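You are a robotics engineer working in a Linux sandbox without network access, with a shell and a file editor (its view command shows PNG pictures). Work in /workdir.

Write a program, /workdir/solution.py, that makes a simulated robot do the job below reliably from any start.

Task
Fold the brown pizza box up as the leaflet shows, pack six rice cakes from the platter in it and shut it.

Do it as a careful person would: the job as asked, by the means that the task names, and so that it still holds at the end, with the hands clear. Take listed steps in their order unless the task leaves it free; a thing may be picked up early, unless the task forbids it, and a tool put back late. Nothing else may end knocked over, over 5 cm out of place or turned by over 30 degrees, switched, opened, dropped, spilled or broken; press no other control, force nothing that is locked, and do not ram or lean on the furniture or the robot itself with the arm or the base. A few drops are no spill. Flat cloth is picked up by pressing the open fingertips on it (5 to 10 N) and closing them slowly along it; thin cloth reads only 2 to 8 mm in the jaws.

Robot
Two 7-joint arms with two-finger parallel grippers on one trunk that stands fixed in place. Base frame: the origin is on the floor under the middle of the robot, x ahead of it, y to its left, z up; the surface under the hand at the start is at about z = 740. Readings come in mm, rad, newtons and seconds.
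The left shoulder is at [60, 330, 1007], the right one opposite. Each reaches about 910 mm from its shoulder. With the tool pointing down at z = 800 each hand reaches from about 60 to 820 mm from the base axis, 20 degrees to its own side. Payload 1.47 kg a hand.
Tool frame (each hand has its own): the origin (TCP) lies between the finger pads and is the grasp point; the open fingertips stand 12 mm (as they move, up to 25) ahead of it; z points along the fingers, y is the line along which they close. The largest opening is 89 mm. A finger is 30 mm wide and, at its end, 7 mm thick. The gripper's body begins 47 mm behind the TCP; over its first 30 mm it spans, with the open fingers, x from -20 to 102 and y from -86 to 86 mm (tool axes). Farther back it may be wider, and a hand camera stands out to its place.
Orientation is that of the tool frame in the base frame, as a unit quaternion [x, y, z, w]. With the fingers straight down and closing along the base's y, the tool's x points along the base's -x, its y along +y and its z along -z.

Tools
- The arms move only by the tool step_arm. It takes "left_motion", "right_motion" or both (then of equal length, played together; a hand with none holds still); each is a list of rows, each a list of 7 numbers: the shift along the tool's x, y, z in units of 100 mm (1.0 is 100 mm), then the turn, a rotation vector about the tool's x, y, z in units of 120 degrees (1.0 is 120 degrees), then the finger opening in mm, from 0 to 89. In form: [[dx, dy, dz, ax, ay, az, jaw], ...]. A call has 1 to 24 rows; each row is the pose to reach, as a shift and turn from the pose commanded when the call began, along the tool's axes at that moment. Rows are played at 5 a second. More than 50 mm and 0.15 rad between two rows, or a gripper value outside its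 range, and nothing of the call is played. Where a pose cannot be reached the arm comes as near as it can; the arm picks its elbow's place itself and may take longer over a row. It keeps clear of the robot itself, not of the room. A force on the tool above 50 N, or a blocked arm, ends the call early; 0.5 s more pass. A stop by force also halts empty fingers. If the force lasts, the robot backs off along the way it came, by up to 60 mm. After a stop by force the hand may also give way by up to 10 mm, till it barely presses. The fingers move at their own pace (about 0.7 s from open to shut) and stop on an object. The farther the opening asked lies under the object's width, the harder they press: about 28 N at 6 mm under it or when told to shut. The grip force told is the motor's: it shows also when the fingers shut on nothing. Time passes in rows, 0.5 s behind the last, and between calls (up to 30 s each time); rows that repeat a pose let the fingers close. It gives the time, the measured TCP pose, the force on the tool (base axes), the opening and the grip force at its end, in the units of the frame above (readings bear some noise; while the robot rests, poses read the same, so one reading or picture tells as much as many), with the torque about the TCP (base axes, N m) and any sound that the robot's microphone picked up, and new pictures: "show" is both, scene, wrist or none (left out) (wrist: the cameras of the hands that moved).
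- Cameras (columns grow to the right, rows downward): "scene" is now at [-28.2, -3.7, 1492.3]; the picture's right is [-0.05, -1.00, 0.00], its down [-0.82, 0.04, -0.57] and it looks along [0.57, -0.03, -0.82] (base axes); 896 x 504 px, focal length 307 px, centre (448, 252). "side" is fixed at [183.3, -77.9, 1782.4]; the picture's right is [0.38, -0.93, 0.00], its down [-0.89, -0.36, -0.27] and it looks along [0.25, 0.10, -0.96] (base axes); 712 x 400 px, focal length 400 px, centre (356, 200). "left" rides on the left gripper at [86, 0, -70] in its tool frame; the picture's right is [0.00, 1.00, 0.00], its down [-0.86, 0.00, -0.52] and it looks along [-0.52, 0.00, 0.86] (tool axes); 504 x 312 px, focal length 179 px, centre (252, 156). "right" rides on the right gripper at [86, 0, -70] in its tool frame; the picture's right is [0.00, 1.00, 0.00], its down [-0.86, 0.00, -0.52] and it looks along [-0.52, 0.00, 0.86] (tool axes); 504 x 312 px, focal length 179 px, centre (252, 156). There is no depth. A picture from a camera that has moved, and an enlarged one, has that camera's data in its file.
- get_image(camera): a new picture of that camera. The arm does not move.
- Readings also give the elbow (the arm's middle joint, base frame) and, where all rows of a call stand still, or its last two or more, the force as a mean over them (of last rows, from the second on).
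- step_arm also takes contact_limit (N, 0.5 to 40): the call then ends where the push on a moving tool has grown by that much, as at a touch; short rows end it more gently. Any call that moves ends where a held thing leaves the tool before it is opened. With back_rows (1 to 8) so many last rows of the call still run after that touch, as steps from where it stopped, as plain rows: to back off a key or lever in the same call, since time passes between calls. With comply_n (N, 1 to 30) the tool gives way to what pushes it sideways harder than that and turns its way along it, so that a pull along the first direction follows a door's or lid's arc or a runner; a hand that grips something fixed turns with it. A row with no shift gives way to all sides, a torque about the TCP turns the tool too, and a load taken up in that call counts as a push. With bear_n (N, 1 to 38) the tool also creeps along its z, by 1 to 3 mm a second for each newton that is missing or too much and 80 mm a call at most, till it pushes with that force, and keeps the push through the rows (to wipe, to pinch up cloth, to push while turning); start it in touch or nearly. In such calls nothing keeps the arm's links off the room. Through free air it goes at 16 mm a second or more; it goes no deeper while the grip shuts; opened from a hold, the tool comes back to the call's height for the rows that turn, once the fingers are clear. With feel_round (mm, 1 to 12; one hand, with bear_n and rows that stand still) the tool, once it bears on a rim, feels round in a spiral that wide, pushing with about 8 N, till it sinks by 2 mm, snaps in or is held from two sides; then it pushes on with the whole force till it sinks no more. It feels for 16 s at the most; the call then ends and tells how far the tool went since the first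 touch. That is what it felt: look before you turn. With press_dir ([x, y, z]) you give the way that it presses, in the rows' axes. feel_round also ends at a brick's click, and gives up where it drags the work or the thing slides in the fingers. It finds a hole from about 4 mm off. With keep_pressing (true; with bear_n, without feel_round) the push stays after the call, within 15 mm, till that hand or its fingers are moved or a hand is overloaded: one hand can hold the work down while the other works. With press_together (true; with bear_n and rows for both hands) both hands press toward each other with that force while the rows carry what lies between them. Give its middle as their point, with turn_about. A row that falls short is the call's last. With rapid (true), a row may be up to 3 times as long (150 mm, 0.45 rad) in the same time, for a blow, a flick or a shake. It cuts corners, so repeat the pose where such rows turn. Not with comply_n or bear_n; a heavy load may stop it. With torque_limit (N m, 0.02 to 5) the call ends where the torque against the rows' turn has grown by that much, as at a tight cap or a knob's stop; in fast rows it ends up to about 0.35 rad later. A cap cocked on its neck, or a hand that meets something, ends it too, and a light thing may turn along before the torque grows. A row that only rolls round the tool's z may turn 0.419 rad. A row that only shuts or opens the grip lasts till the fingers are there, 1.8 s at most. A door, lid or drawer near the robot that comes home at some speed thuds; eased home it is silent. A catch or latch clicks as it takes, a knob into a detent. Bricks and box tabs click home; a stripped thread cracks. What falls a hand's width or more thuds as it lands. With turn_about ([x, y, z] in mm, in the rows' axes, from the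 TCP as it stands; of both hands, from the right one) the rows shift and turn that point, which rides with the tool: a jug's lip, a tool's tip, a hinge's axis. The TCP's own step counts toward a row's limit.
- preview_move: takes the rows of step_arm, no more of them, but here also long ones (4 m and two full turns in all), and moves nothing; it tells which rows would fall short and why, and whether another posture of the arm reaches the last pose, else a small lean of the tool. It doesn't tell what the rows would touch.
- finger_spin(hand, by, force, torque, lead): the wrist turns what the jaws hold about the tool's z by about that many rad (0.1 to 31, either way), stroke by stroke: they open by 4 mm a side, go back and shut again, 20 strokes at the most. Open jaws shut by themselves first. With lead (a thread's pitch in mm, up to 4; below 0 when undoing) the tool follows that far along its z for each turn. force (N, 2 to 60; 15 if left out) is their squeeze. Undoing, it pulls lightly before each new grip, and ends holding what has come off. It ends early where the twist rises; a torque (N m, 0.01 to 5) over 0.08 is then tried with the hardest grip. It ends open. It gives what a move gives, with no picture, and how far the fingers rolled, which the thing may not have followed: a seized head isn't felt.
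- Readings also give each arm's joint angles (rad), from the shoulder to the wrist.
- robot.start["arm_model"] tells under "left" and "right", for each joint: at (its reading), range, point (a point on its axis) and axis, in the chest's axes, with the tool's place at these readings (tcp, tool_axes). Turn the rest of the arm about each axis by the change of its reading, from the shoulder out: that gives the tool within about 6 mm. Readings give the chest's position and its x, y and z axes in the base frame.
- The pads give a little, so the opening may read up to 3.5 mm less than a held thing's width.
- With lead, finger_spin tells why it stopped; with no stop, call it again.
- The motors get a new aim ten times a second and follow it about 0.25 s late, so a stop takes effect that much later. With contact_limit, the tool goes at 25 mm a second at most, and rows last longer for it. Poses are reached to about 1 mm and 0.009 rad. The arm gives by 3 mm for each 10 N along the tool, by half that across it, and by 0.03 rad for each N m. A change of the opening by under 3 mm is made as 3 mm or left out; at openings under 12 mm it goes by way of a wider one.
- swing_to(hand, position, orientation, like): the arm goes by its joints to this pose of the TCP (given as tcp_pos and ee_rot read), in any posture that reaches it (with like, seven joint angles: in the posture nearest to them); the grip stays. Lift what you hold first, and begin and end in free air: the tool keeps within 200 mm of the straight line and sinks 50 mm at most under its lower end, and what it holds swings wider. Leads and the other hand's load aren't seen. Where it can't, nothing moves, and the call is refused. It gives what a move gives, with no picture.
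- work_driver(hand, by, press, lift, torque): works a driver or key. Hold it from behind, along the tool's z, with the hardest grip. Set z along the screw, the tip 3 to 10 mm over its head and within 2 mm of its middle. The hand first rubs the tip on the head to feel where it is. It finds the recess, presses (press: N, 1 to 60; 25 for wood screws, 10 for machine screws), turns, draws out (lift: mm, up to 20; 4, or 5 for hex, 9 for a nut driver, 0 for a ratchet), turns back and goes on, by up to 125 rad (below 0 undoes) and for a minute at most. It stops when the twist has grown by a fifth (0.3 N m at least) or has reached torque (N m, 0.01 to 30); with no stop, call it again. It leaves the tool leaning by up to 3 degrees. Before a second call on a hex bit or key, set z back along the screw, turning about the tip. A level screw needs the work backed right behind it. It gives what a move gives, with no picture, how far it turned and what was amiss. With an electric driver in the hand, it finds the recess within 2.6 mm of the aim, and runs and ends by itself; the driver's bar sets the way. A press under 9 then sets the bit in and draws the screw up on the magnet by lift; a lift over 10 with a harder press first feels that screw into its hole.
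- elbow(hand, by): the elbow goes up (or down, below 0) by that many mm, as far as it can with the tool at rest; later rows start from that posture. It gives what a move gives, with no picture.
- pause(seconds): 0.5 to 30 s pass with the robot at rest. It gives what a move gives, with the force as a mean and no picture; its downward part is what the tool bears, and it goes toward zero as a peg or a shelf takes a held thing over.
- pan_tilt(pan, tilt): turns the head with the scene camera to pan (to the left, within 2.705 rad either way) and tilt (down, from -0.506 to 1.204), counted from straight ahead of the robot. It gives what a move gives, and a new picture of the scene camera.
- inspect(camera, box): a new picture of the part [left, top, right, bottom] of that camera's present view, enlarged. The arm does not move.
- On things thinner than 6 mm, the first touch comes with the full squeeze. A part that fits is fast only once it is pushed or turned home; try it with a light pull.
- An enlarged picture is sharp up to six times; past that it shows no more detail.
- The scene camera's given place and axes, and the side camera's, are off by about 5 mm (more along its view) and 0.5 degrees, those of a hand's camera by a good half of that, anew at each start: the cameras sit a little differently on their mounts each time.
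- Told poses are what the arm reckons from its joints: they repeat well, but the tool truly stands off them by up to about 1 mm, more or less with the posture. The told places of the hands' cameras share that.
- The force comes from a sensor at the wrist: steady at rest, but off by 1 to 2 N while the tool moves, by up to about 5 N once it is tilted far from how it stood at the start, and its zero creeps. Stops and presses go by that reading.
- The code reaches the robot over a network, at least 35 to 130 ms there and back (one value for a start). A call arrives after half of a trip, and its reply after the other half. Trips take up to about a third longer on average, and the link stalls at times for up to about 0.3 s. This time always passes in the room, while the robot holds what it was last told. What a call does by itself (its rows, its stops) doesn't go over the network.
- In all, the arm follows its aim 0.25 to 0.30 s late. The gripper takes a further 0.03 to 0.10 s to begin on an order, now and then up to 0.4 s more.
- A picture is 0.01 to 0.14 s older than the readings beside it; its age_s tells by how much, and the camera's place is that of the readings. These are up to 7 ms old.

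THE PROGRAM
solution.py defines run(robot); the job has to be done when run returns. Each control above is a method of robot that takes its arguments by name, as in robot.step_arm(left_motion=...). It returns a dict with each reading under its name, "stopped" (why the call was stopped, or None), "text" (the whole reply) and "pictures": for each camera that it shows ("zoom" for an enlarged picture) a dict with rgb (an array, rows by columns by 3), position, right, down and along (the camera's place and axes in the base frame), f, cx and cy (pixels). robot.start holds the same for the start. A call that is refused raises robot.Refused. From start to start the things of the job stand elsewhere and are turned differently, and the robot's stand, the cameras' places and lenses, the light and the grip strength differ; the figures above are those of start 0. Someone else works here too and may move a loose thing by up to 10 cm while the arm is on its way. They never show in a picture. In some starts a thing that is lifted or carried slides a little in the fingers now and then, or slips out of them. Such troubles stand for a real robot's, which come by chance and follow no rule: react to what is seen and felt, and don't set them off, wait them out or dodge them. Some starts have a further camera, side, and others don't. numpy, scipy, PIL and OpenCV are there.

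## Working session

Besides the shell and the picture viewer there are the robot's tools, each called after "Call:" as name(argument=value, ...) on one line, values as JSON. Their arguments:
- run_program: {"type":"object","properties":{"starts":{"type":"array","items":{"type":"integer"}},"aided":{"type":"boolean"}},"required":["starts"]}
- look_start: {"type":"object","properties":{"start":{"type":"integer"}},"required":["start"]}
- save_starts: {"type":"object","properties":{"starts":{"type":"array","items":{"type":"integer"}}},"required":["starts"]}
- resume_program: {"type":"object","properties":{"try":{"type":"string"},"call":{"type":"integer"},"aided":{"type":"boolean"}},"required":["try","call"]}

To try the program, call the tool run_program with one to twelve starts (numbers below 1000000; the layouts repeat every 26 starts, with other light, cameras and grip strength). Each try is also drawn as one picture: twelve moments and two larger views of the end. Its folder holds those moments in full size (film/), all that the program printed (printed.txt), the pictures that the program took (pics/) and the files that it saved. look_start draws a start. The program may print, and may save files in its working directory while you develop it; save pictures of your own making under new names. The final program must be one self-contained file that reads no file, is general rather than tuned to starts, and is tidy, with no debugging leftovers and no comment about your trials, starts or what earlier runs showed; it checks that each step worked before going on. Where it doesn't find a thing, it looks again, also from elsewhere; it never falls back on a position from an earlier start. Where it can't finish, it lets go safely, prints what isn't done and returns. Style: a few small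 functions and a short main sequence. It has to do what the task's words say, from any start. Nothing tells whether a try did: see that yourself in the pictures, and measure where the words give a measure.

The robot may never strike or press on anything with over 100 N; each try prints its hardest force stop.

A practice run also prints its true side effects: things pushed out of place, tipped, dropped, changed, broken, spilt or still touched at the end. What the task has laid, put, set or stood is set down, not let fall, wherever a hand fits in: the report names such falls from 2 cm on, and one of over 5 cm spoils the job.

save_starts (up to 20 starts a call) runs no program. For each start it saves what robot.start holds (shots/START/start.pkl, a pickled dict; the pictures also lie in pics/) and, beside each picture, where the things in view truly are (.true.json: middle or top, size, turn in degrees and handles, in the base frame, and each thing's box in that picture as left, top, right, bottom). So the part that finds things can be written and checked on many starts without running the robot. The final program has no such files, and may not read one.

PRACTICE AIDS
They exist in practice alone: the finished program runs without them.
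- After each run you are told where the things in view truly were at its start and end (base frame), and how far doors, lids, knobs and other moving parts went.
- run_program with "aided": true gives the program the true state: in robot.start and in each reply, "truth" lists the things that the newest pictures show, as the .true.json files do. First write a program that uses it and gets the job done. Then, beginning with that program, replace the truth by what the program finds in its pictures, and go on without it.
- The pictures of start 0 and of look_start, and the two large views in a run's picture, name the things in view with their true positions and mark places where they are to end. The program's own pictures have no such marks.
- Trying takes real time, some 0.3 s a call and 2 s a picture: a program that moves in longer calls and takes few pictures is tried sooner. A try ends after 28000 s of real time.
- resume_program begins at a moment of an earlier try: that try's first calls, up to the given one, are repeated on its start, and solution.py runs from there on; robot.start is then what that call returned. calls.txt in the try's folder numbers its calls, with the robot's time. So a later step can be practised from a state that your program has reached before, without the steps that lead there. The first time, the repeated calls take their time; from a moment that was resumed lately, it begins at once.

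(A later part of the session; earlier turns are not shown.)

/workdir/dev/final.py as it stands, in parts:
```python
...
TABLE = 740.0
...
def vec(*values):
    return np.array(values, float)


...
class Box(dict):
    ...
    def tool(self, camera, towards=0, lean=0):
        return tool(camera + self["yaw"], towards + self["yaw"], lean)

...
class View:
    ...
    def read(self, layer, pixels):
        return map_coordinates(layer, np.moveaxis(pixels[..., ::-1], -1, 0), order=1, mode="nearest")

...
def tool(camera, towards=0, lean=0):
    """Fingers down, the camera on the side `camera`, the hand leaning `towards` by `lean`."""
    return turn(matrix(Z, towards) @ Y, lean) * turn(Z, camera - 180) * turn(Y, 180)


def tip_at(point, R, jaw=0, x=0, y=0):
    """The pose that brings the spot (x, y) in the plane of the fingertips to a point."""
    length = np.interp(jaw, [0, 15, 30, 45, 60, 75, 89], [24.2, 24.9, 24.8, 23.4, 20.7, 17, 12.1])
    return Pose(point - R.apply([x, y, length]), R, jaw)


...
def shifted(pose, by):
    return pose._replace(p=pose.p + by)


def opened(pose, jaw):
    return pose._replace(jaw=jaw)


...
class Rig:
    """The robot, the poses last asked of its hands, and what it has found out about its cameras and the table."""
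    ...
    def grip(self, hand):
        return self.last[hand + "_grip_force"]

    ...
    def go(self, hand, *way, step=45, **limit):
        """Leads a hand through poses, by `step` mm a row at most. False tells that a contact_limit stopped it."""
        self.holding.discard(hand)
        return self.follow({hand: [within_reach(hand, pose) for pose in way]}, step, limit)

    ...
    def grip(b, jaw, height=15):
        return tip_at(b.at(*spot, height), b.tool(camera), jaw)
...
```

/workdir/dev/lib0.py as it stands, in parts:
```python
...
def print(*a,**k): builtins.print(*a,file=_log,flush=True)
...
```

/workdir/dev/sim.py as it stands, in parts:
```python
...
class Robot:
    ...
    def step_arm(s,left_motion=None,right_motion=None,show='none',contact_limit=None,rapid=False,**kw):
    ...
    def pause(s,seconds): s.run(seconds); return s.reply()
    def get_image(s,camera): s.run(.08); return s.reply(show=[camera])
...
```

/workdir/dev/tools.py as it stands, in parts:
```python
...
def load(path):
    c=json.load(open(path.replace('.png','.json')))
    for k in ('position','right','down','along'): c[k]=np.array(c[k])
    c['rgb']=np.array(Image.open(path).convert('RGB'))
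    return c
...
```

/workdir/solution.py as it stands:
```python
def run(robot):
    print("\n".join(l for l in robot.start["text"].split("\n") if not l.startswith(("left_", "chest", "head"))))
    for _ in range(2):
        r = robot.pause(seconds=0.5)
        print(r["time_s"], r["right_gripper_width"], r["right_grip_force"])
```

```bash
cd /workdir; cat > dev/probe_a.py <<'EOF'
import time
def show(tag, r):
    print(tag, r["time_s"], r["right_gripper_width"], r["right_grip_force"], (r["stopped"] or "")[:70])
def sample(robot, n):
    out = []
    for _ in range(n):
        r = robot.get_image(camera="right")
        out.append(f'{r.get("time_s")}:{r.get("right_gripper_width")}/{r.get("right_grip_force")}')
        time.sleep(0.04)
    print("    ", " ".join(out))
def jaws(robot, *js):
    r = robot.step_arm(right_motion=[[0, 0, 0, 0, 0, 0, j] for j in js]); show(str(js), r); return r
def run(robot):
    show("start", robot.start)
    sample(robot, 24)
    for k in range(6):
        jaws(robot, 58, 58)
        time.sleep(0.03 * k)
        jaws(robot, 48, 41, 41)
        sample(robot, 14)
EOF
cp dev/probe_a.py solution.py
```

```text
(no output)
```

Call:
resume_program(try="040_start478", call=251)

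```text
start 478: the program ran to its end; ended at 485 s after 120 calls; force stops 0; side effects: rice cake is still touched; picture: runs/043_start478/film.png
truly, at the start (base frame, mm): brown pizza box middle [600.0, 116.0, 741.0], turned 0.0 degrees; rice cake middle [600.0, -168.0, 758.0], turned -94.0 degrees; brown pizza box inside top [600.0, 118.0, 743.0], turned 0.0 degrees; rice cake middle [525.0, -168.0, 758.0], turned -87.0 degrees; rice cake middle [675.0, -242.0, 758.0], turned -89.0 degrees; rice cake middle [525.0, -242.0, 758.0], turned -87.0 degrees; rice cake middle [600.0, -242.0, 758.0], turned -94.0 degrees; rice cake middle [675.0, -168.0, 758.0], turned -89.0 degrees; brown pizza box left side middle [488.0, 116.0, 741.0], turned to 0.0 degrees (shut 90.0, open 0.0); brown pizza box left back ear middle [489.0, 233.0, 741.0], turned to 0.0 degrees (shut 90.0, open 0.0); brown pizza box left front ear middle [488.0, -1.0, 741.0], turned to -0.0 degrees (shut 90.0, open 0.0); brown pizza box back wall middle [600.0, 233.0, 741.0], turned to -0.0 degrees (shut 90.0, open 0.0); brown pizza box front wall middle [600.0, 0.0, 741.0], turned to -0.0 degrees (shut 90.0, open 0.0); brown pizza box wall top middle [600.0, -29.0, 741.0], turned to -0.0 degrees (shut 90.0, open 0.0); brown pizza box left lid wing middle [498.0, 348.0, 741.0], turned to 0.0 degrees (shut 90.0, open 0.0); brown pizza box inner wall middle [600.0, -57.0, 741.0], turned to 0.0 degrees (shut 90.0, open 0.0)
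truly, at the end (base frame, mm): brown pizza box middle [499.0, -2.0, 741.0], turned 0.0 degrees; rice cake middle [600.0, -168.0, 758.0], turned -94.0 degrees; brown pizza box inside top [499.0, 0.0, 743.0], turned 0.0 degrees; rice cake middle [525.0, -165.0, 758.0], turned -87.0 degrees; rice cake middle [675.0, -242.0, 758.0], turned -89.0 degrees; rice cake middle [525.0, -242.0, 758.0], turned -87.0 degrees; rice cake middle [600.0, -242.0, 758.0], turned -94.0 degrees; rice cake middle [675.0, -168.0, 758.0], turned -89.0 degrees; brown pizza box front wall middle [500.0, -94.0, 767.0], turned to 89.5 degrees (shut 90.0, open 0.0); brown pizza box wall top middle [500.0, -91.0, 792.0], turned to 81.9 degrees (shut 90.0, open 0.0); brown pizza box right front ear middle [557.0, -90.0, 767.0], turned to 89.6 degrees (shut 90.0, open 0.0); brown pizza box inner wall middle [500.0, -87.0, 768.0], turned to 97.2 degrees (shut 90.0, open 0.0); platter middle [600.0, -205.0, 746.0], turned -90.0 degrees; brown pizza box lid flap middle [499.0, 303.0, 843.0], turned to 53.2 degrees (shut 90.0, open 0.0); brown pizza box right side middle [587.0, -2.0, 767.0], turned to 88.8 degrees (shut 90.0, open 0.0); brown pizza box left lid wing middle [418.0, 212.0, 811.0], turned to 94.6 degrees (shut 90.0, open 0.0)
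truly, parts that move: brown pizza box left side turns from 90 (shut) to 0 (open) degrees: 0 at the start, 0 to 0 on the way, 0 at the end; brown pizza box left back ear turns from 90 (shut) to 0 (open) degrees: 0 at the start, 0 to 0 on the way, 0 at the end; brown pizza box left front ear turns from 90 (shut) to 0 (open) degrees: -0 at the start, -0 to -0 on the way, -0 at the end; brown pizza box back wall turns from 90 (shut) to 0 (open) degrees: -0 at the start, -0 to -0 on the way, -0 at the end; brown pizza box front wall turns from 90 (shut) to 0 (open) degrees: -0 at the start, -0 to 89.5 on the way, 89.5 at the end; brown pizza box wall top turns from 90 (shut) to 0 (open) degrees: -0 at the start, -0 to 81.9 on the way, 81.9 at the end; brown pizza box left lid wing turns from 90 (shut) to 0 (open) degrees: 0 at the start, 0 to 94.6 on the way, 94.6 at the end; brown pizza box inner wall turns from 90 (shut) to 0 (open) degrees: 0 at the start, 0 to 97.2 on the way, 97.2 at the end
start 456.0 43.9 0.1 stopped in row 3 (right hand): the held thing left the tool; the comma
     None:None/None None:None/None None:None/None None:None/None None:None/None None:None/None None:None/None None:None/None None:None/None None:None/None None:None/None None:None/None None:None/None None:None/None None:None/None None:None/None None:None/None None:None/None None:None/None None:None/None None:None/None None:None/None None:None/None None:None/None
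(58, 58) 459.8 57.7 0.0 
(48, 41, 41) 461.3 41.1 1.7 
     None:None/None None:None/None None:None/None None:None/None None:None/None None:None/None None:None/None None:None/None None:None/None None:None/None None:None/None None:None/None None:None/None None:None/None
(58, 58) 464.0 58.0 0.1 
(48, 41, 41) 465.6 41.6 1.1 
     None:None/None None:None/None None:None/None None:None/None None:None/None None:None/None None:None/None None:None/None None:None/None None:None/None None:None/None None:None/None None:None/None None:None/None
(58, 58) 468.2 58.5 0.0 
(48, 41, 41) 469.7 42.1 1.0 
     None:None/None None:None/None None:None/None None:None/None None:None/None None:None/None None:None/None None:None/None None:None/None None:None/None None:None/None None:None/None None:None/None None:None/None
(58, 58) 472.3 57.7 0.1 
(48, 41, 41) 474.0 41.1 1.2 
     None:None/None None:None/None None:None/None None:None/None None:None/None None:None/None None:None/None None:None/None None:None/None None:None/None None:None/None None:None/None None:None/None None:None/None
(58, 58) 477.0 58.5 0.0 
(48, 41, 41) 478.7 41.6 1.3 
     None:None/None None:None/None None:None/None None:None/None None:None/None None:None/None None:None/None None:None/None None:None/None None:None/None None:None/None None:None/None None:None/None None:None/None
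(58, 58) 481.5 57.7 0.0 
(48, 41, 41) 483.0 41.1 1.6 
     None:None/None None:None/None None:None/None None:None/None None:None/None None:None/None None:None/None None:None/None None:None/None None:None/None None:None/None None:None/None None:None/None None:None/None
```

```bash
cd /workdir; cat > dev/probe_b.py <<'EOF'

import time
CAKES = [(525.5, -165.5, 3), (600, -168, -4), (675, -168, 1), (525, -242, 3), (600, -242, -4), (675, -242, 1)]
def jaws(rig, *js):
    t = rig.last['time_s']
    r = rig.last = rig.robot.step_arm(right_motion=[[0, 0, 0, 0, 0, 0, j] for j in js])
    return f'{r["time_s"] - t:.1f}s {r["right_gripper_width"]}/{r["right_grip_force"]}' + ('!' if r['stopped'] else '')
def rest(rig, s=0.5):
    r = rig.last = rig.robot.pause(seconds=s)
    return f'>{r["right_gripper_width"]}/{r["right_grip_force"]}'
def run(robot):
    rig = Rig(robot); rig.aim['right'] = opened(rig.aim['right'], 58)
    rng = np.random.default_rng(SEED)
    for cake, calls in zip(CAKES, VARIANTS):
        around = opened(tip_at(vec(*cake[:2], TABLE + 13.5), tool(cake[2]), 41), 58)
        rig.go('right', shifted(rig.aim['right'], 50 * Z), shifted(around, 50 * Z))
        rig.go('right', around, step=12)
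        print(calls)
        for k in range(REPEAT):
            time.sleep(rng.random() * 0.1)
            print('    ', ' | '.join(jaws(rig, *js) for js in calls), rest(rig), rest(rig))
            jaws(rig, 58, 58)
        print('     check', jaws(rig, 48, 41, 41), rest(rig)); jaws(rig, 58, 58)
    rig.go('right', shifted(rig.aim['right'], 60 * Z))
EOF
cat > dev/v.py <<'EOF'

SEED, REPEAT = 1, 5
VARIANTS = [[(48, 41, 41)], [(48, 41, 41)], [(48, 42.5, 42.5)], [(48, 42, 42)], [(45, 45), (42, 42)], [(44.5, 44.5), (41, 41)]]
EOF
cat dev/final.py dev/probe_b.py dev/v.py > solution.py
```

```text
(no output)
```

Call:
resume_program(try="040_start478", call=250)

```text
start 478: the program ran to its end; ended at 654 s after 161 calls; force stops 0; side effects: rice cake broken; rice cake broken; rice cake broken; rice cake broken; picture: runs/044_start478/film.png
truly, at the start (base frame, mm): brown pizza box middle [600.0, 116.0, 741.0], turned 0.0 degrees; rice cake middle [600.0, -168.0, 758.0], turned -94.0 degrees; brown pizza box inside top [600.0, 118.0, 743.0], turned 0.0 degrees; rice cake middle [525.0, -168.0, 758.0], turned -87.0 degrees; rice cake middle [675.0, -242.0, 758.0], turned -89.0 degrees; rice cake middle [525.0, -242.0, 758.0], turned -87.0 degrees; rice cake middle [600.0, -242.0, 758.0], turned -94.0 degrees; rice cake middle [675.0, -168.0, 758.0], turned -89.0 degrees; brown pizza box left side middle [488.0, 116.0, 741.0], turned to 0.0 degrees (shut 90.0, open 0.0); brown pizza box left back ear middle [489.0, 233.0, 741.0], turned to 0.0 degrees (shut 90.0, open 0.0); brown pizza box left front ear middle [488.0, -1.0, 741.0], turned to -0.0 degrees (shut 90.0, open 0.0); brown pizza box back wall middle [600.0, 233.0, 741.0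], turned to -0.0 degrees (shut 90.0, open 0.0); brown pizza box front wall middle [600.0, 0.0, 741.0], turned to -0.0 degrees (shut 90.0, open 0.0); brown pizza box wall top middle [600.0, -29.0, 741.0], turned to -0.0 degrees (shut 90.0, open 0.0); brown pizza box left lid wing middle [498.0, 348.0, 741.0], turned to 0.0 degrees (shut 90.0, open 0.0); brown pizza box inner wall middle [600.0, -57.0, 741.0], turned to 0.0 degrees (shut 90.0, open 0.0)
truly, at the end (base frame, mm): brown pizza box middle [499.0, -2.0, 741.0], turned 0.0 degrees; rice cake middle [600.0, -167.0, 758.0], turned -93.0 degrees; brown pizza box inside top [499.0, 0.0, 743.0], turned 0.0 degrees; rice cake middle [525.0, -165.0, 758.0], turned -86.0 degrees; rice cake middle [675.0, -241.0, 758.0], turned -88.0 degrees; rice cake middle [525.0, -242.0, 758.0], turned -86.0 degrees; rice cake middle [600.0, -242.0, 758.0], turned -94.0 degrees; rice cake middle [675.0, -167.0, 758.0], turned -88.0 degrees; platter middle [600.0, -205.0, 746.0], turned -90.0 degrees; brown pizza box lid flap middle [499.0, 303.0, 843.0], turned to 53.2 degrees (shut 90.0, open 0.0); brown pizza box left lid wing middle [418.0, 212.0, 811.0], turned to 94.6 degrees (shut 90.0, open 0.0); brown pizza box right front ear middle [557.0, -90.0, 767.0], turned to 89.6 degrees (shut 90.0, open 0.0); brown pizza box lid middle [499.0, 217.0, 792.0], turned to -1.6 degrees (shut 90.0, open 0.0); brown pizza box wall top middle [500.0, -91.0, 792.0], turned to 81.9 degrees (shut 90.0, open 0.0); brown pizza box right lid wing middle [580.0, 213.0, 811.0], turned to 92.8 degrees (shut 90.0, open 0.0); brown pizza box front wall middle [500.0, -94.0, 767.0], turned to 89.5 degrees (shut 90.0, open 0.0)
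truly, parts that move: brown pizza box left side turns from 90 (shut) to 0 (open) degrees: 0 at the start, 0 to 0 on the way, 0 at the end; brown pizza box left back ear turns from 90 (shut) to 0 (open) degrees: 0 at the start, 0 to 0 on the way, 0 at the end; brown pizza box left front ear turns from 90 (shut) to 0 (open) degrees: -0 at the start, -0 to -0 on the way, -0 at the end; brown pizza box back wall turns from 90 (shut) to 0 (open) degrees: -0 at the start, -0 to -0 on the way, -0 at the end; brown pizza box front wall turns from 90 (shut) to 0 (open) degrees: -0 at the start, -0 to 89.5 on the way, 89.5 at the end; brown pizza box wall top turns from 90 (shut) to 0 (open) degrees: -0 at the start, -0 to 81.9 on the way, 81.9 at the end; brown pizza box left lid wing turns from 90 (shut) to 0 (open) degrees: 0 at the start, 0 to 94.6 on the way, 94.6 at the end; brown pizza box inner wall turns from 90 (shut) to 0 (open) degrees: 0 at the start, 0 to 97.2 on the way, 97.2 at the end
[(48, 41, 41)]
     2.3s 44.7/0.1! >42.9/0.6 >42.9/0.0
     1.5s 40.8/0.6 >40.8/0.1 >40.8/0.5
     1.4s 40.8/0.0 >40.8/0.1 >40.8/0.0
     1.5s 40.8/0.1 >40.8/0.1 >40.8/0.1
     1.4s 40.8/0.1 >40.8/0.2 >40.8/0.1
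     check 1.6s 40.8/0.1 >40.8/0.2
[(48, 41, 41)]
     2.4s 43.2/0.1! >40.0/0.0 >40.0/0.1
     1.7s 41.1/0.2 >41.1/0.1 >41.1/0.1
     1.4s 41.1/0.1 >41.1/0.1 >41.1/0.1
     1.6s 41.1/0.1 >41.1/0.2 >41.1/0.1
     1.4s 41.1/0.0 >41.1/0.0 >41.1/0.1
     check 1.4s 41.1/0.0 >41.1/0.1
[(48, 42.5, 42.5)]
     1.4s 43.2/2.1 >43.2/1.4 >43.2/1.7
     2.0s 45.2/0.0! >42.4/0.4 >42.4/1.2
     1.4s 42.4/0.3 >42.4/0.3 >42.4/0.3
     1.4s 42.4/0.1 >42.4/0.1 >42.4/0.1
     1.4s 42.4/0.2 >42.4/0.1 >42.9/0.1
     check 1.4s 41.6/2.0 >41.6/1.8
[(48, 42, 42)]
     1.6s 42.4/3.4 >42.4/3.4 >42.4/3.7
     2.0s 42.1/0.1! >42.1/0.0 >42.1/0.1
     1.4s 42.1/0.1 >42.1/0.0 >42.1/0.1
     1.4s 42.1/0.1 >42.1/0.0 >42.1/0.0
     1.4s 42.1/0.0 >42.1/0.0 >42.1/0.1
     check 1.4s 41.1/0.1 >41.1/0.1
[(45, 45), (42, 42)]
     1.3s 45.2/0.1 | 1.0s 42.4/4.5 >42.4/3.9 >42.4/4.2
     1.2s 44.7/0.0 | 0.9s 38.7/17.8 >43.2/0.1 >43.2/0.0
     1.2s 45.2/0.0 | 1.0s 42.4/0.0 >42.4/0.1 >42.4/0.0
     1.2s 45.2/0.0 | 1.0s 42.4/0.0 >42.4/0.0 >42.4/0.0
     1.3s 45.2/0.1 | 1.0s 42.4/0.0 >42.4/0.1 >42.4/0.1
     check 1.6s 41.1/0.1 >41.1/0.1
[(44.5, 44.5), (41, 41)]
     1.2s 44.5/0.0 | 1.9s 41.1/0.1! >41.1/0.0 >41.1/0.1
     1.3s 44.5/0.1 | 1.0s 41.1/0.1 >41.1/0.0 >41.1/0.1
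     1.2s 44.5/0.1 | 1.0s 41.1/0.0 >41.1/0.1 >41.1/0.0
     1.2s 44.5/0.0 | 1.0s 41.1/0.0 >41.1/0.0 >41.1/0.1
     1.3s 44.5/0.0 | 1.0s 41.1/0.1 >41.1/0.1 >41.1/0.1
     check 1.6s 41.1/0.1 >41.1/0.0
```

```bash
cd /workdir; python - <<'EOF'
s=open('dev/probe_b.py').read()
s=s.replace("right_motion=[[0, 0, 0, 0, 0, 0, j] for j in js]","right_motion=[[0, 0, j[0] / 100, 0, 0, 0, j[1]] if isinstance(j, tuple) else [0, 0, 0, 0, 0, 0, j] for j in js]")
s=s.replace("""            print('    ', ' | '.join(jaws(rig, *js) for js in calls), rest(rig), rest(rig))
            jaws(rig, 58, 58)
        print('     check', jaws(rig, 48, 41, 41), rest(rig)); jaws(rig, 58, 58)
""","""            print('    ', ' | '.join(jaws(rig, *js) for js in calls), rest(rig), rest(rig))
            weak = rig.grip('right') < 0.7
            jaws(rig, 58, 58)
            if weak: break
""")
open('dev/probe_b.py','w').write(s)
EOF
cat > dev/v.py <<'EOF'

SEED, REPEAT = 2, 8
VARIANTS = [[(41,)],
            [((-2, 48), (0, 41), (-2, 41), (0, 41))],
            [((-2, 41), (0, 41), (-2, 41), (0, 41))],
            [tuple((-1.5 * (k % 2 == 0), max(41, 56 - 1.5 * k)) for k in range(14))],
            [(50, 50), (41, 41)],
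            [(41, 41, 41)]]
EOF
cat dev/final.py dev/probe_b.py dev/v.py > solution.py
```

```text
(no output)
```

Call:
resume_program(try="040_start478", call=250)

```text
start 478: the program ran to its end; ended at 602 s after 111 calls; force stops 0; side effects: rice cake broken; rice cake broken; picture: runs/045_start478/film.png
truly, at the start (base frame, mm): brown pizza box middle [600.0, 116.0, 741.0], turned 0.0 degrees; rice cake middle [600.0, -168.0, 758.0], turned -94.0 degrees; brown pizza box inside top [600.0, 118.0, 743.0], turned 0.0 degrees; rice cake middle [525.0, -168.0, 758.0], turned -87.0 degrees; rice cake middle [675.0, -242.0, 758.0], turned -89.0 degrees; rice cake middle [525.0, -242.0, 758.0], turned -87.0 degrees; rice cake middle [600.0, -242.0, 758.0], turned -94.0 degrees; rice cake middle [675.0, -168.0, 758.0], turned -89.0 degrees; brown pizza box left side middle [488.0, 116.0, 741.0], turned to 0.0 degrees (shut 90.0, open 0.0); brown pizza box left back ear middle [489.0, 233.0, 741.0], turned to 0.0 degrees (shut 90.0, open 0.0); brown pizza box left front ear middle [488.0, -1.0, 741.0], turned to -0.0 degrees (shut 90.0, open 0.0); brown pizza box back wall middle [600.0, 233.0, 741.0], turned to -0.0 degrees (shut 90.0, open 0.0); brown pizza box front wall middle [600.0, 0.0, 741.0], turned to -0.0 degrees (shut 90.0, open 0.0); brown pizza box wall top middle [600.0, -29.0, 741.0], turned to -0.0 degrees (shut 90.0, open 0.0); brown pizza box left lid wing middle [498.0, 348.0, 741.0], turned to 0.0 degrees (shut 90.0, open 0.0); brown pizza box inner wall middle [600.0, -57.0, 741.0], turned to 0.0 degrees (shut 90.0, open 0.0)
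truly, at the end (base frame, mm): brown pizza box middle [499.0, -2.0, 741.0], turned 0.0 degrees; rice cake middle [601.0, -168.0, 758.0], turned -93.0 degrees; brown pizza box inside top [499.0, 0.0, 743.0], turned 0.0 degrees; rice cake middle [525.0, -165.0, 758.0], turned -86.0 degrees; rice cake middle [675.0, -241.0, 758.0], turned -88.0 degrees; rice cake middle [525.0, -242.0, 758.0], turned -86.0 degrees; rice cake middle [600.0, -242.0, 758.0], turned -93.0 degrees; rice cake middle [675.0, -167.0, 758.0], turned -88.0 degrees; platter middle [600.0, -205.0, 746.0], turned -90.0 degrees; brown pizza box lid flap middle [499.0, 303.0, 843.0], turned to 53.2 degrees (shut 90.0, open 0.0); brown pizza box left lid wing middle [418.0, 212.0, 811.0], turned to 94.6 degrees (shut 90.0, open 0.0); brown pizza box right front ear middle [557.0, -90.0, 767.0], turned to 89.6 degrees (shut 90.0, open 0.0); brown pizza box lid middle [499.0, 217.0, 792.0], turned to -1.6 degrees (shut 90.0, open 0.0); brown pizza box wall top middle [500.0, -91.0, 792.0], turned to 81.9 degrees (shut 90.0, open 0.0); brown pizza box right lid wing middle [580.0, 213.0, 811.0], turned to 92.8 degrees (shut 90.0, open 0.0); brown pizza box front wall middle [500.0, -94.0, 767.0], turned to 89.5 degrees (shut 90.0, open 0.0)
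truly, parts that move: brown pizza box left side turns from 90 (shut) to 0 (open) degrees: 0 at the start, 0 to 0 on the way, 0 at the end; brown pizza box left back ear turns from 90 (shut) to 0 (open) degrees: 0 at the start, 0 to 0 on the way, 0 at the end; brown pizza box left front ear turns from 90 (shut) to 0 (open) degrees: -0 at the start, -0 to -0 on the way, -0 at the end; brown pizza box back wall turns from 90 (shut) to 0 (open) degrees: -0 at the start, -0 to -0 on the way, -0 at the end; brown pizza box front wall turns from 90 (shut) to 0 (open) degrees: -0 at the start, -0 to 89.5 on the way, 89.5 at the end; brown pizza box wall top turns from 90 (shut) to 0 (open) degrees: -0 at the start, -0 to 81.9 on the way, 81.9 at the end; brown pizza box left lid wing turns from 90 (shut) to 0 (open) degrees: 0 at the start, 0 to 94.6 on the way, 94.6 at the end; brown pizza box inner wall turns from 90 (shut) to 0 (open) degrees: 0 at the start, 0 to 97.2 on the way, 97.2 at the end
[(41,)]
     1.9s 41.1/0.1! >41.1/0.3 >41.1/0.0
[((-2, 48), (0, 41), (-2, 41), (0, 41))]
     1.4s 42.4/4.4 >42.4/3.9 >42.4/3.9
     2.1s 42.1/3.0! >42.1/2.6 >42.1/2.7
     1.4s 42.1/3.5 >42.1/3.3 >42.1/2.9
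     1.4s 42.1/3.1 >42.1/2.8 >42.1/3.1
     1.5s 42.1/3.2 >42.1/3.2 >42.1/3.3
     1.4s 41.6/4.6 >41.6/3.8 >41.6/4.0
     1.9s 41.1/0.1! >41.6/1.5 >41.6/0.7
     2.1s 41.1/1.3 >41.1/0.8 >41.1/0.6
[((-2, 41), (0, 41), (-2, 41), (0, 41))]
     2.1s 40.8/0.5! >40.8/0.9 >40.8/0.9
     1.5s 41.1/0.9 >41.1/0.7 >41.1/0.5
[((-1.5, 56.0), (-0.0, 54.5), (-1.5, 53.0), (-0.0, 51.5), (-1.5, 50.0), (-0.0, 48.5), (-1.5, 47.0), (-0.0, 45.5), (-1.5, 44.0), (-0.0, 42.5), (-1.5, 41), (-0.0, 41), (-1.5, 41), (-0.0, 41))]
     4.0s 42.4/3.4 >42.4/4.3 >42.4/4.4
     3.6s 43.7/1.4! >41.6/2.3 >41.6/1.4
     3.5s 40.8/0.1! >40.8/0.0 >40.8/0.1
[(50, 50), (41, 41)]
     1.2s 49.9/0.1 | 1.9s 43.2/0.0! >40.8/0.8 >40.8/1.4
     1.2s 49.7/0.2 | 1.2s 40.8/0.3 >40.8/0.5 >40.8/0.5
[(41, 41, 41)]
     1.4s 42.4/4.3 >42.4/4.1 >42.4/4.3
     1.6s 42.1/5.0 >42.1/4.9 >42.1/5.4
     1.4s 42.4/4.3 >42.4/3.9 >42.4/3.8
     1.5s 42.1/4.5 >42.1/4.4 >42.1/4.7
     1.5s 42.4/3.6 >42.4/3.5 >42.4/3.6
     1.6s 42.1/4.4 >42.1/4.7 >42.1/5.2
     1.5s 42.4/3.5 >42.4/3.5 >42.4/3.8
     2.0s 40.8/1.0! >40.8/1.3 >40.8/1.4
```

```bash
cd /workdir; cat > dev/probe_c.py <<'EOF'

import time, pickle
CAKES = [(525.5, -165.5, 3), (600, -168, -4), (675, -168, 1), (525, -242, 3), (600, -242, -4), (675, -242, 1)]
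def jaws(rig, *js):
    t = rig.last['time_s']
    r = rig.last = rig.robot.step_arm(right_motion=[[0, 0, j[0] / 100, 0, 0, 0, j[1]] if isinstance(j, tuple) else [0, 0, 0, 0, 0, 0, j] for j in js])
    return f'{r["time_s"] - t:.1f}s {r["right_gripper_width"]}/{r["right_grip_force"]}' + ('!' if r['stopped'] else '')
def rest(rig, s=0.5):
    t = rig.last['time_s']
    r = rig.last = rig.robot.pause(seconds=s)
    return f'>{r["time_s"] - t:.1f}s {r["right_gripper_width"]}/{r["right_grip_force"]}'
def run(robot):
    rig = Rig(robot); rig.aim['right'] = opened(rig.aim['right'], 58)
    print(robot.preview_move(right_motion=[[0, 0, 0, 0, 0, 0, 58]]).keys())
    for cake in CAKES[:3]:
        around = opened(tip_at(vec(*cake[:2], TABLE + 13.5), tool(cake[2]), 41), 58)
        rig.go('right', shifted(rig.aim['right'], 50 * Z), shifted(around, 50 * Z))
        rig.go('right', around, step=12)
        for k in range(3):
            a = jaws(rig, (-1.5, 48), (-1.5, 48)); b = jaws(rig, (1.5, 41))
            for _ in range(22): robot.get_image(camera='right')
            print(a, '|', b, rest(rig))
            weak = rig.grip('right') < 0.7
            jaws(rig, 58, 58)
            if weak: break
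    rig.go('right', shifted(rig.aim['right'], 60 * Z))
EOF
cat dev/final.py dev/probe_c.py > solution.py
```

```text
(no output)
```

Call:
resume_program(try="040_start478", call=250)

```text
start 478: the program ran to its end; ended at 506 s after 190 calls; force stops 0; side effects: rice cake broken; picture: runs/046_start478/film.png
truly, at the start (base frame, mm): brown pizza box middle [600.0, 116.0, 741.0], turned 0.0 degrees; rice cake middle [600.0, -168.0, 758.0], turned -94.0 degrees; brown pizza box inside top [600.0, 118.0, 743.0], turned 0.0 degrees; rice cake middle [525.0, -168.0, 758.0], turned -87.0 degrees; rice cake middle [675.0, -242.0, 758.0], turned -89.0 degrees; rice cake middle [525.0, -242.0, 758.0], turned -87.0 degrees; rice cake middle [600.0, -242.0, 758.0], turned -94.0 degrees; rice cake middle [675.0, -168.0, 758.0], turned -89.0 degrees; brown pizza box left side middle [488.0, 116.0, 741.0], turned to 0.0 degrees (shut 90.0, open 0.0); brown pizza box left back ear middle [489.0, 233.0, 741.0], turned to 0.0 degrees (shut 90.0, open 0.0); brown pizza box left front ear middle [488.0, -1.0, 741.0], turned to -0.0 degrees (shut 90.0, open 0.0); brown pizza box back wall middle [600.0, 233.0, 741.0], turned to -0.0 degrees (shut 90.0, open 0.0); brown pizza box front wall middle [600.0, 0.0, 741.0], turned to -0.0 degrees (shut 90.0, open 0.0); brown pizza box wall top middle [600.0, -29.0, 741.0], turned to -0.0 degrees (shut 90.0, open 0.0); brown pizza box left lid wing middle [498.0, 348.0, 741.0], turned to 0.0 degrees (shut 90.0, open 0.0); brown pizza box inner wall middle [600.0, -57.0, 741.0], turned to 0.0 degrees (shut 90.0, open 0.0)
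truly, at the end (base frame, mm): brown pizza box middle [499.0, -2.0, 741.0], turned 0.0 degrees; rice cake middle [601.0, -167.0, 758.0], turned -93.0 degrees; brown pizza box inside top [499.0, 0.0, 743.0], turned 0.0 degrees; rice cake middle [525.0, -165.0, 758.0], turned -86.0 degrees; rice cake middle [675.0, -242.0, 758.0], turned -89.0 degrees; rice cake middle [525.0, -242.0, 758.0], turned -87.0 degrees; rice cake middle [600.0, -242.0, 758.0], turned -94.0 degrees; rice cake middle [676.0, -167.0, 758.0], turned -89.0 degrees; platter middle [600.0, -205.0, 746.0], turned -90.0 degrees; brown pizza box lid flap middle [499.0, 303.0, 843.0], turned to 53.2 degrees (shut 90.0, open 0.0); brown pizza box right front ear middle [557.0, -90.0, 767.0], turned to 89.6 degrees (shut 90.0, open 0.0); brown pizza box left lid wing middle [418.0, 212.0, 811.0], turned to 94.6 degrees (shut 90.0, open 0.0); brown pizza box wall top middle [500.0, -91.0, 792.0], turned to 81.9 degrees (shut 90.0, open 0.0); brown pizza box right side middle [587.0, -2.0, 767.0], turned to 88.8 degrees (shut 90.0, open 0.0); brown pizza box front wall middle [500.0, -94.0, 767.0], turned to 89.5 degrees (shut 90.0, open 0.0); brown pizza box inner wall middle [500.0, -87.0, 768.0], turned to 97.2 degrees (shut 90.0, open 0.0)
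truly, parts that move: brown pizza box left side turns from 90 (shut) to 0 (open) degrees: 0 at the start, 0 to 0 on the way, 0 at the end; brown pizza box left back ear turns from 90 (shut) to 0 (open) degrees: 0 at the start, 0 to 0 on the way, 0 at the end; brown pizza box left front ear turns from 90 (shut) to 0 (open) degrees: -0 at the start, -0 to -0 on the way, -0 at the end; brown pizza box back wall turns from 90 (shut) to 0 (open) degrees: -0 at the start, -0 to -0 on the way, -0 at the end; brown pizza box front wall turns from 90 (shut) to 0 (open) degrees: -0 at the start, -0 to 89.5 on the way, 89.5 at the end; brown pizza box wall top turns from 90 (shut) to 0 (open) degrees: -0 at the start, -0 to 81.9 on the way, 81.9 at the end; brown pizza box left lid wing turns from 90 (shut) to 0 (open) degrees: 0 at the start, 0 to 94.6 on the way, 94.6 at the end; brown pizza box inner wall turns from 90 (shut) to 0 (open) degrees: 0 at the start, 0 to 97.2 on the way, 97.2 at the end
dict_keys(['stopped', 'text', 'every row is in reach', 'pictures'])
1.0s 48.1/0.2 | 1.0s 42.1/3.4 >2.5s 42.4/3.6
1.0s 48.1/0.1 | 0.8s 41.6/6.7 >2.6s 42.9/0.0
1.0s 47.6/0.0 | 1.3s 42.4/4.0 >2.9s 42.4/4.5
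1.0s 48.1/0.0 | 0.8s 42.1/4.7 >2.7s 42.1/5.3
1.0s 48.1/0.0 | 1.5s 39.3/21.6 >2.4s 41.1/1.0
1.0s 48.1/0.1 | 0.7s 42.1/5.0 >2.5s 42.1/5.0
1.0s 47.6/0.0 | 2.2s 40.8/0.1! >2.5s 41.1/0.6
```

```bash
cd /workdir/runs/046_start478; ls pics | wc -l; ls pics | tail -5; tail -30 calls.txt | tr '\n' ';'
```

```text
308
477_right.png
478_right.json
478_right.png
479_right.json
479_right.png
411 496.0 s get_image;412 497.1 s pause;413 498.3 s step_arm;414 499.3 s step_arm;415 501.5 s step_arm;416 501.6 s get_image;417 501.6 s get_image;418 501.7 s get_image;419 501.8 s get_image;420 501.8 s get_image;421 501.9 s get_image;422 502.0 s get_image;423 502.0 s get_image;424 502.1 s get_image;425 502.2 s get_image;426 502.2 s get_image;427 502.3 s get_image;428 502.4 s get_image;429 502.4 s get_image;430 502.5 s get_image;431 502.6 s get_image;432 502.6 s get_image;433 502.7 s get_image;434 502.8 s get_image;435 502.8 s get_image;436 502.9 s get_image;437 503.0 s get_image;438 504.0 s pause;439 505.2 s step_arm;440 506.4 s step_arm;
```

```bash
cd /workdir/runs/046_start478; ls pics | head -4; cat pics/479_right.json; python - <<'EOF'
import glob,cv2,numpy as np
fs=sorted(glob.glob('pics/*_right.png'))
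print(len(fs))
ims=[cv2.imread(f) for f in fs]
a=ims[22]
cv2.imwrite('/workdir/my/g_a.png',np.hstack([cv2.resize(ims[i][130:312,150:354],None,fx=3,fy=3,interpolation=cv2.INTER_CUBIC) for i in (22,26)]))
EOF
```

```text
296_right.json
296_right.png
297_right.json
297_right.png
{"position": [761.8, -165.7, 846.1], "right": [0.0175, -0.9998, -0.0041], "down": [-0.8548, -0.017, 0.5187], "along": [-0.5187, -0.0056, -0.855], "f": 179.3, "cx": 252.0, "cy": 156.0, "age_s": 0.031}154
```

View /workdir/my/g_a.png

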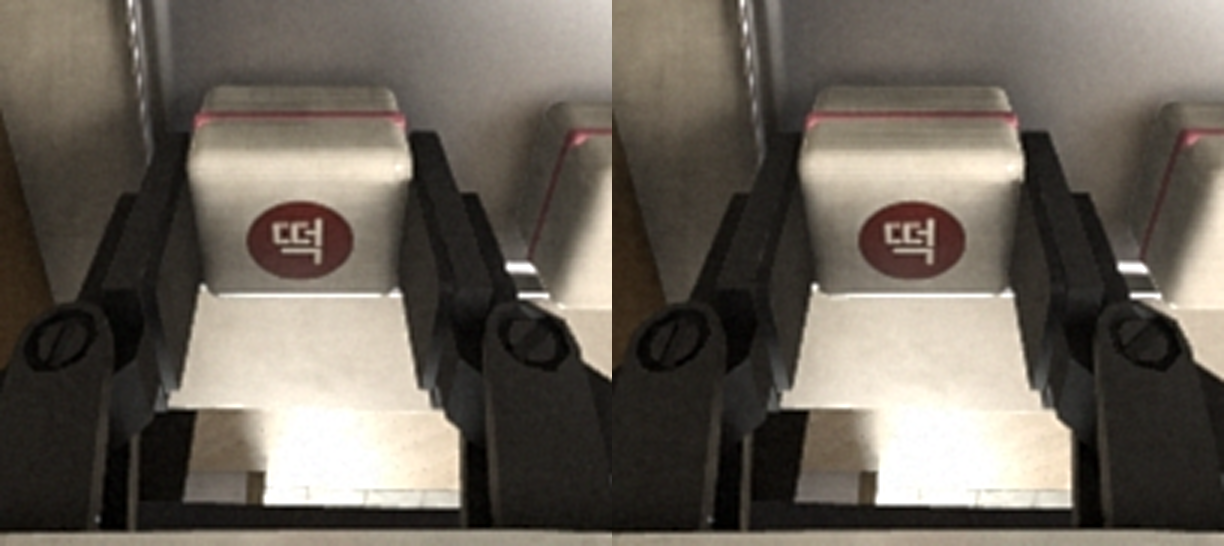

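```bash
cd /workdir/runs/046_start478; cat > /workdir/dev/gap.py <<'EOF'
import glob,cv2,numpy as np,json,sys
n=int(sys.argv[1])
fs=sorted(glob.glob('pics/*_right.png'))
T=[float(l.split()[1]) for l in open('calls.txt') if 'get_image' in l][-len(fs):]
def gap(f):
    g=cv2.imread(f)[240:252].astype(float).mean(2).mean(0)
    hi,lo=np.median(g[235:270]),np.median(np.r_[g[185:200],g[305:320]])
    return np.clip((g[190:315]-lo)/(hi-lo)*2-0.5,0,1).sum()
G=np.array([gap(f) for f in fs])
for k in range(0,len(fs),n): print(' '.join(f'{g*42.4/G[n-1]:.1f}' for g in G[k:k+n]), ' dt',round(T[k+n-1]-T[k],2))
EOF
python /workdir/dev/gap.py 22
```

```text
42.1 42.1 41.7 41.9 42.0 42.1 42.0 42.0 42.0 42.1 42.2 42.2 42.4 42.4 42.4 42.4 42.4 42.4 42.4 42.4 42.4 42.4  dt 1.4
41.7 41.5 41.3 41.4 41.6 41.4 40.4 39.9 39.0 38.5 37.7 39.5 43.0 42.9 42.9 42.9 42.9 42.9 42.9 43.0 43.0 43.0  dt 1.5
43.9 44.8 44.0 45.1 44.2 44.8 44.2 44.0 44.3 43.8 44.0 44.5 44.3 44.8 44.3 44.9 44.2 44.2 44.3 44.0 44.8 44.2  dt 1.8
43.2 43.4 43.5 43.7 43.6 43.5 43.4 43.4 43.5 43.3 43.2 43.5 43.5 43.5 44.5 43.3 43.5 43.8 43.5 43.5 43.6 43.6  dt 1.4
40.4 40.3 47.2 52.3 52.1 51.9 52.2 51.7 51.9 51.8 49.7 43.6 43.5 43.8 43.6 43.9 44.0 44.5 44.6 44.7 44.5 44.7  dt 1.4
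43.4 43.5 43.5 43.4 43.3 43.5 43.6 43.5 43.5 43.5 43.4 43.4 43.5 43.6 43.5 43.4 43.4 43.6 43.3 43.4 43.5 43.6  dt 1.3
42.6 42.7 42.8 42.8 42.8 43.0 43.0 42.8 43.0 43.0 42.7 43.2 43.1 43.0 42.9 43.0 43.2 43.0 43.0 44.1 43.8 44.0  dt 1.4
```

```bash
cd /workdir; python - <<'EOF'
import glob,json,numpy as np
for d in sorted(glob.glob('/workdir/runs/0[23]*_start*')):
    try: M=[json.loads(l) for l in open(d+'/moves.jsonl')]
    except Exception: continue
    R=[]
    for a,b,c in zip(M,M[1:],M[2:]):
        if a['right_gripper_width']>55 and b['rows'].get('r')==3 and 36<b['right_gripper_width']<48 and b['t']>300:
            R.append(f"{b['t']-a['t']:.1f}:{b['right_gripper_width']}/{b['right_grip_force']}")
    sh=[m['left_grip_force'] for m in M if m['left_gripper_width']==0 and m['left_grip_force']>5]
    sr=[m['right_grip_force'] for m in M if m['right_gripper_width']==0 and m['right_grip_force']>5]
    if R: print(d[-12:], f'shut L {np.median(sh):.0f} R {np.median(sr):.0f}', ' '.join(R))
EOF
python - <<'EOF'
import json,glob
f=glob.glob('/workdir/shots/0/*.true.json')+glob.glob('/workdir/shots/0/pics/*.true.json')
print(f[:2]); d=json.load(open(f[0])); 
print([t for t in (d if isinstance(d,list) else d.get('things',d)) if t['name']=='rice cake'][0])
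EOF
```

```text
026_start104 shut L 18 R 18 1.4:42.9/3.1 1.7:42.9/3.1 1.4:42.9/3.6 1.4:42.9/2.7 1.6:42.9/4.0 1.4:42.9/3.3 1.7:42.9/3.5
026_start105 shut L 23 R 22 1.6:42.8/3.8 1.4:42.5/3.7 2.2:42.5/4.6 1.6:42.5/3.9 1.6:42.5/3.1 2.2:42.8/3.9
026_start106 shut L 16 R 16 1.4:42.8/2.7 1.4:42.8/2.7 1.6:42.8/3.3 1.6:42.8/2.7 1.6:41.1/0.4 1.4:42.8/3.2
026_start107 shut L 18 R 18 1.4:42.8/4.0 1.7:42.8/3.4 1.4:42.8/3.5 2.2:42.8/3.9 2.5:42.8/3.2 1.6:42.8/3.6
026_start108 shut L 23 R 22 1.5:42.8/4.0 1.7:42.8/3.7 1.4:42.8/3.5 1.7:42.8/4.4 2.6:42.8/4.3 1.5:42.8/3.6
026_start111 shut L 20 R 20 1.6:42.5/2.9 1.4:42.9/2.8 1.6:42.5/3.7 1.6:42.5/4.1 1.5:42.5/3.4 2.4:42.5/3.7
026_start115 shut L 23 R 20 1.4:42.8/3.3 1.7:42.8/3.7 1.6:42.4/3.8 2.4:42.8/3.7 2.4:42.8/4.0 1.7:42.8/3.5
026_start120 shut L 23 R 20 1.8:42.7/3.6 1.6:42.7/4.2 1.4:42.7/3.0 1.6:42.7/3.8 1.6:42.7/3.5 2.4:42.7/3.7
026_start129 shut L 18 R 18 1.4:42.8/3.7 1.6:42.8/3.4 1.6:42.8/2.6 1.4:42.8/3.6 2.2:42.8/3.1 2.5:42.8/3.3
026_start130 shut L 21 R 21 1.6:42.8/3.8 1.6:42.8/4.1 1.4:42.8/3.3 1.6:42.8/4.1 2.8:42.8/3.6 1.4:42.8/4.3
027_start135 shut L 23 R 21 2.4:42.9/3.4 1.7:42.9/3.9 1.6:42.3/4.5 1.3:42.3/4.7 1.6:42.9/4.1 1.5:42.9/3.8
027_start137 shut L 23 R 22 1.4:42.9/3.7 2.1:42.9/4.3 1.4:42.9/3.6 1.6:42.9/3.7 1.6:42.9/3.7 1.4:42.9/3.1
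027_start139 shut L 23 R 22 1.6:42.5/3.9 1.4:42.8/3.5 1.4:42.8/3.7 1.6:42.8/4.1 2.9:42.5/4.3 2.2:42.5/5.4
027_start141 shut L 23 R 21 1.7:42.3/3.4 1.7:42.3/3.2 1.7:42.3/3.3 1.7:42.3/3.8 2.5:42.3/3.5 1.7:42.3/3.4
027_start142 shut L 23 R 22 1.6:42.8/3.9 1.4:42.8/3.5 1.6:42.8/3.7 1.6:42.8/3.9 1.4:42.8/3.9 1.3:42.8/3.1
027_start146 shut L 23 R 22 1.6:42.9/3.3 1.7:42.3/3.7 1.7:42.3/3.8 1.7:42.9/3.8 1.6:42.3/3.3 1.7:42.3/3.9
027_start147 shut L 23 R 22 1.4:42.8/3.7 1.6:42.8/4.5 1.4:42.8/4.2 1.5:42.8/3.9 1.4:42.8/4.4 1.6:42.8/3.8
027_start150 shut L 23 R 20 1.4:42.8/3.5 1.4:42.8/3.7 2.1:42.8/3.7 2.0:42.1/15.1 1.4:41.2/0.1 1.4:42.8/3.7
027_start151 shut L 22 R 21 1.4:42.9/4.6 1.6:42.9/4.3 1.6:42.9/4.6 1.6:42.9/3.7 1.6:42.4/4.2 1.7:42.9/3.7
027_start153 shut L 20 R 19 1.4:42.3/3.4 1.5:42.8/3.2 1.5:42.3/3.7 1.7:42.3/3.8 1.7:42.3/3.5 1.7:42.3/3.4
027_start154 shut L 19 R 18 1.6:42.9/3.3 1.5:42.9/3.9 1.4:42.9/3.3 1.3:42.9/3.4 1.4:42.9/3.2 1.6:42.5/4.1
027_start156 shut L 23 R 22 2.4:41.6/2.1 1.5:42.5/3.3 1.6:42.5/3.9 1.5:42.5/3.4 1.6:42.5/3.3 1.4:42.5/3.6
029_start210 shut L 20 R 18 1.4:42.4/2.8 1.4:42.4/3.0 2.1:42.8/3.3 2.3:42.4/3.1 1.4:42.4/3.1 1.6:42.4/3.7
035_start210 shut L 20 R 18 1.4:42.4/3.1 1.6:42.8/2.9 2.4:42.8/3.6 2.4:42.4/2.7 1.4:42.4/3.5 1.6:42.4/3.2
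035_start222 shut L 23 R 22 1.7:42.9/4.2 1.5:42.9/4.3 1.7:42.9/3.9 1.4:42.9/4.1 1.8:42.9/4.0 1.5:42.9/4.3
035_start234 shut L 22 R 22 1.5:42.4/3.6 1.6:42.4/3.3 1.4:42.4/3.3 1.6:42.4/3.7 1.6:42.4/3.4 1.6:42.4/3.7 1.5:42.4/3.1
035_start237 shut L 23 R 22 1.9:42.8/4.0 1.5:42.4/5.9 1.8:42.4/5.7 1.9:42.4/5.2 1.7:42.4/6.0 2.2:42.8/3.8
035_start239 shut L 21 R 20 1.7:42.2/4.0 1.4:42.9/3.2 1.4:42.2/4.3 1.4:42.9/3.8 1.6:42.2/3.6 1.6:42.9/3.7
035_start241 shut L 21 R 19 1.7:42.8/4.0 1.7:42.8/3.6 1.4:42.8/3.5 1.4:42.4/4.0 1.5:42.8/3.7 1.7:42.8/3.2
035_start243 shut L 22 R 21 1.6:42.4/4.3 1.4:42.4/4.2 1.4:42.4/3.0 1.4:42.4/3.1 1.4:41.6/8.9 1.4:42.4/3.9
035_start245 shut L 23 R 22 1.7:42.4/3.2 1.7:42.4/3.7 1.4:42.9/3.5 2.5:42.4/3.3 1.7:42.4/3.3 1.6:41.1/0.0
035_start249 shut L 23 R 22 1.6:42.4/3.6 1.4:42.4/3.0 1.6:42.4/2.9 1.6:42.4/3.6 2.2:42.4/3.4 1.6:42.4/3.0
035_start251 shut L 17 R 17 1.5:41.9/4.3 1.4:41.9/4.7 1.4:41.9/4.6 1.6:41.9/4.7 2.5:42.2/4.4 1.5:41.9/4.4
035_start253 shut L 22 R 22 1.7:42.4/4.7 1.4:42.8/3.6 1.7:42.8/3.2 1.6:42.8/3.7 2.4:42.8/3.8 2.2:42.8/3.5
035_start257 shut L 23 R 22 1.4:42.7/3.9 1.7:42.7/4.2 1.4:42.7/3.4 1.6:42.7/3.7 1.4:42.7/4.0 1.6:42.7/3.8
039_start418 shut L 23 R 20 2.4:42.9/3.5 1.7:42.4/3.8 1.5:42.4/2.8 2.7:42.4/3.3 1.7:42.4/3.5 1.5:42.4/3.6
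039_start437 shut L 23 R 21 1.4:42.5/3.8 1.6:42.5/4.1 1.6:42.5/3.0 1.6:42.8/3.4 2.3:42.8/4.0 1.5:42.5/3.9
039_start440 shut L 23 R 22 1.8:42.6/5.8 1.4:42.6/6.0 2.0:41.4/20.8 1.6:42.2/5.7 1.4:42.6/5.2 2.1:42.6/4.8
039_start442 shut L 16 R 16 1.4:42.8/3.2 1.5:42.8/3.4 1.4:42.8/3.3 1.7:42.8/3.0 2.3:42.8/2.5 1.6:42.8/3.1
039_start444 shut L 17 R 17 1.4:42.8/3.4 1.8:42.8/3.1 1.6:42.8/3.0 1.7:42.8/3.7 1.4:42.8/3.0 1.4:42.8/3.4
039_start445 shut L 17 R 17 1.5:42.8/2.5 1.5:42.8/3.1 1.6:42.8/3.1 1.7:42.8/3.2 1.4:42.8/3.0 1.4:42.8/2.5
039_start447 shut L 23 R 22 1.6:42.8/3.8 1.4:42.8/3.5 1.7:42.8/3.4 1.6:42.8/3.3 1.7:42.8/3.1 1.6:42.8/3.7
039_start448 shut L 23 R 22 1.7:42.5/2.9 1.4:42.5/4.1 1.6:42.5/3.3 1.6:42.5/3.4 1.4:42.5/3.4 1.6:42.5/2.9
039_start450 shut L 23 R 20 1.6:42.8/3.2 1.6:42.8/3.3 1.4:42.8/3.2 1.6:42.8/3.5 1.4:42.8/3.6 1.6:42.8/4.0
039_start452 shut L 23 R 22 1.7:42.4/3.7 1.4:42.4/3.1 1.5:42.4/3.5 2.2:42.4/3.4 1.7:42.4/3.1 1.7:42.4/2.9
039_start454 shut L 18 R 17 1.7:42.8/2.8 1.4:42.8/3.2 1.3:42.5/4.5 1.8:42.8/2.7 1.6:42.8/3.2 1.6:42.8/2.9
039_start457 shut L 22 R 22 1.6:42.5/3.9 1.4:42.5/3.2 1.6:42.5/3.8 1.4:42.5/3.5 1.4:42.5/3.3 1.6:42.5/2.6
['/workdir/shots/0/pics/000_side.true.json', '/workdir/shots/0/pics/000_scene.true.json']
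{'name': 'rice cake', 'centre': [500.0, -242.0, 758.0], 'size': [44.0, 40.0, 28.0], 'yaw': -94.0, 'tilt': 0, 'foot_top_z': [744.0, 772.0], 'box': [448, 206, 470, 227]}
```

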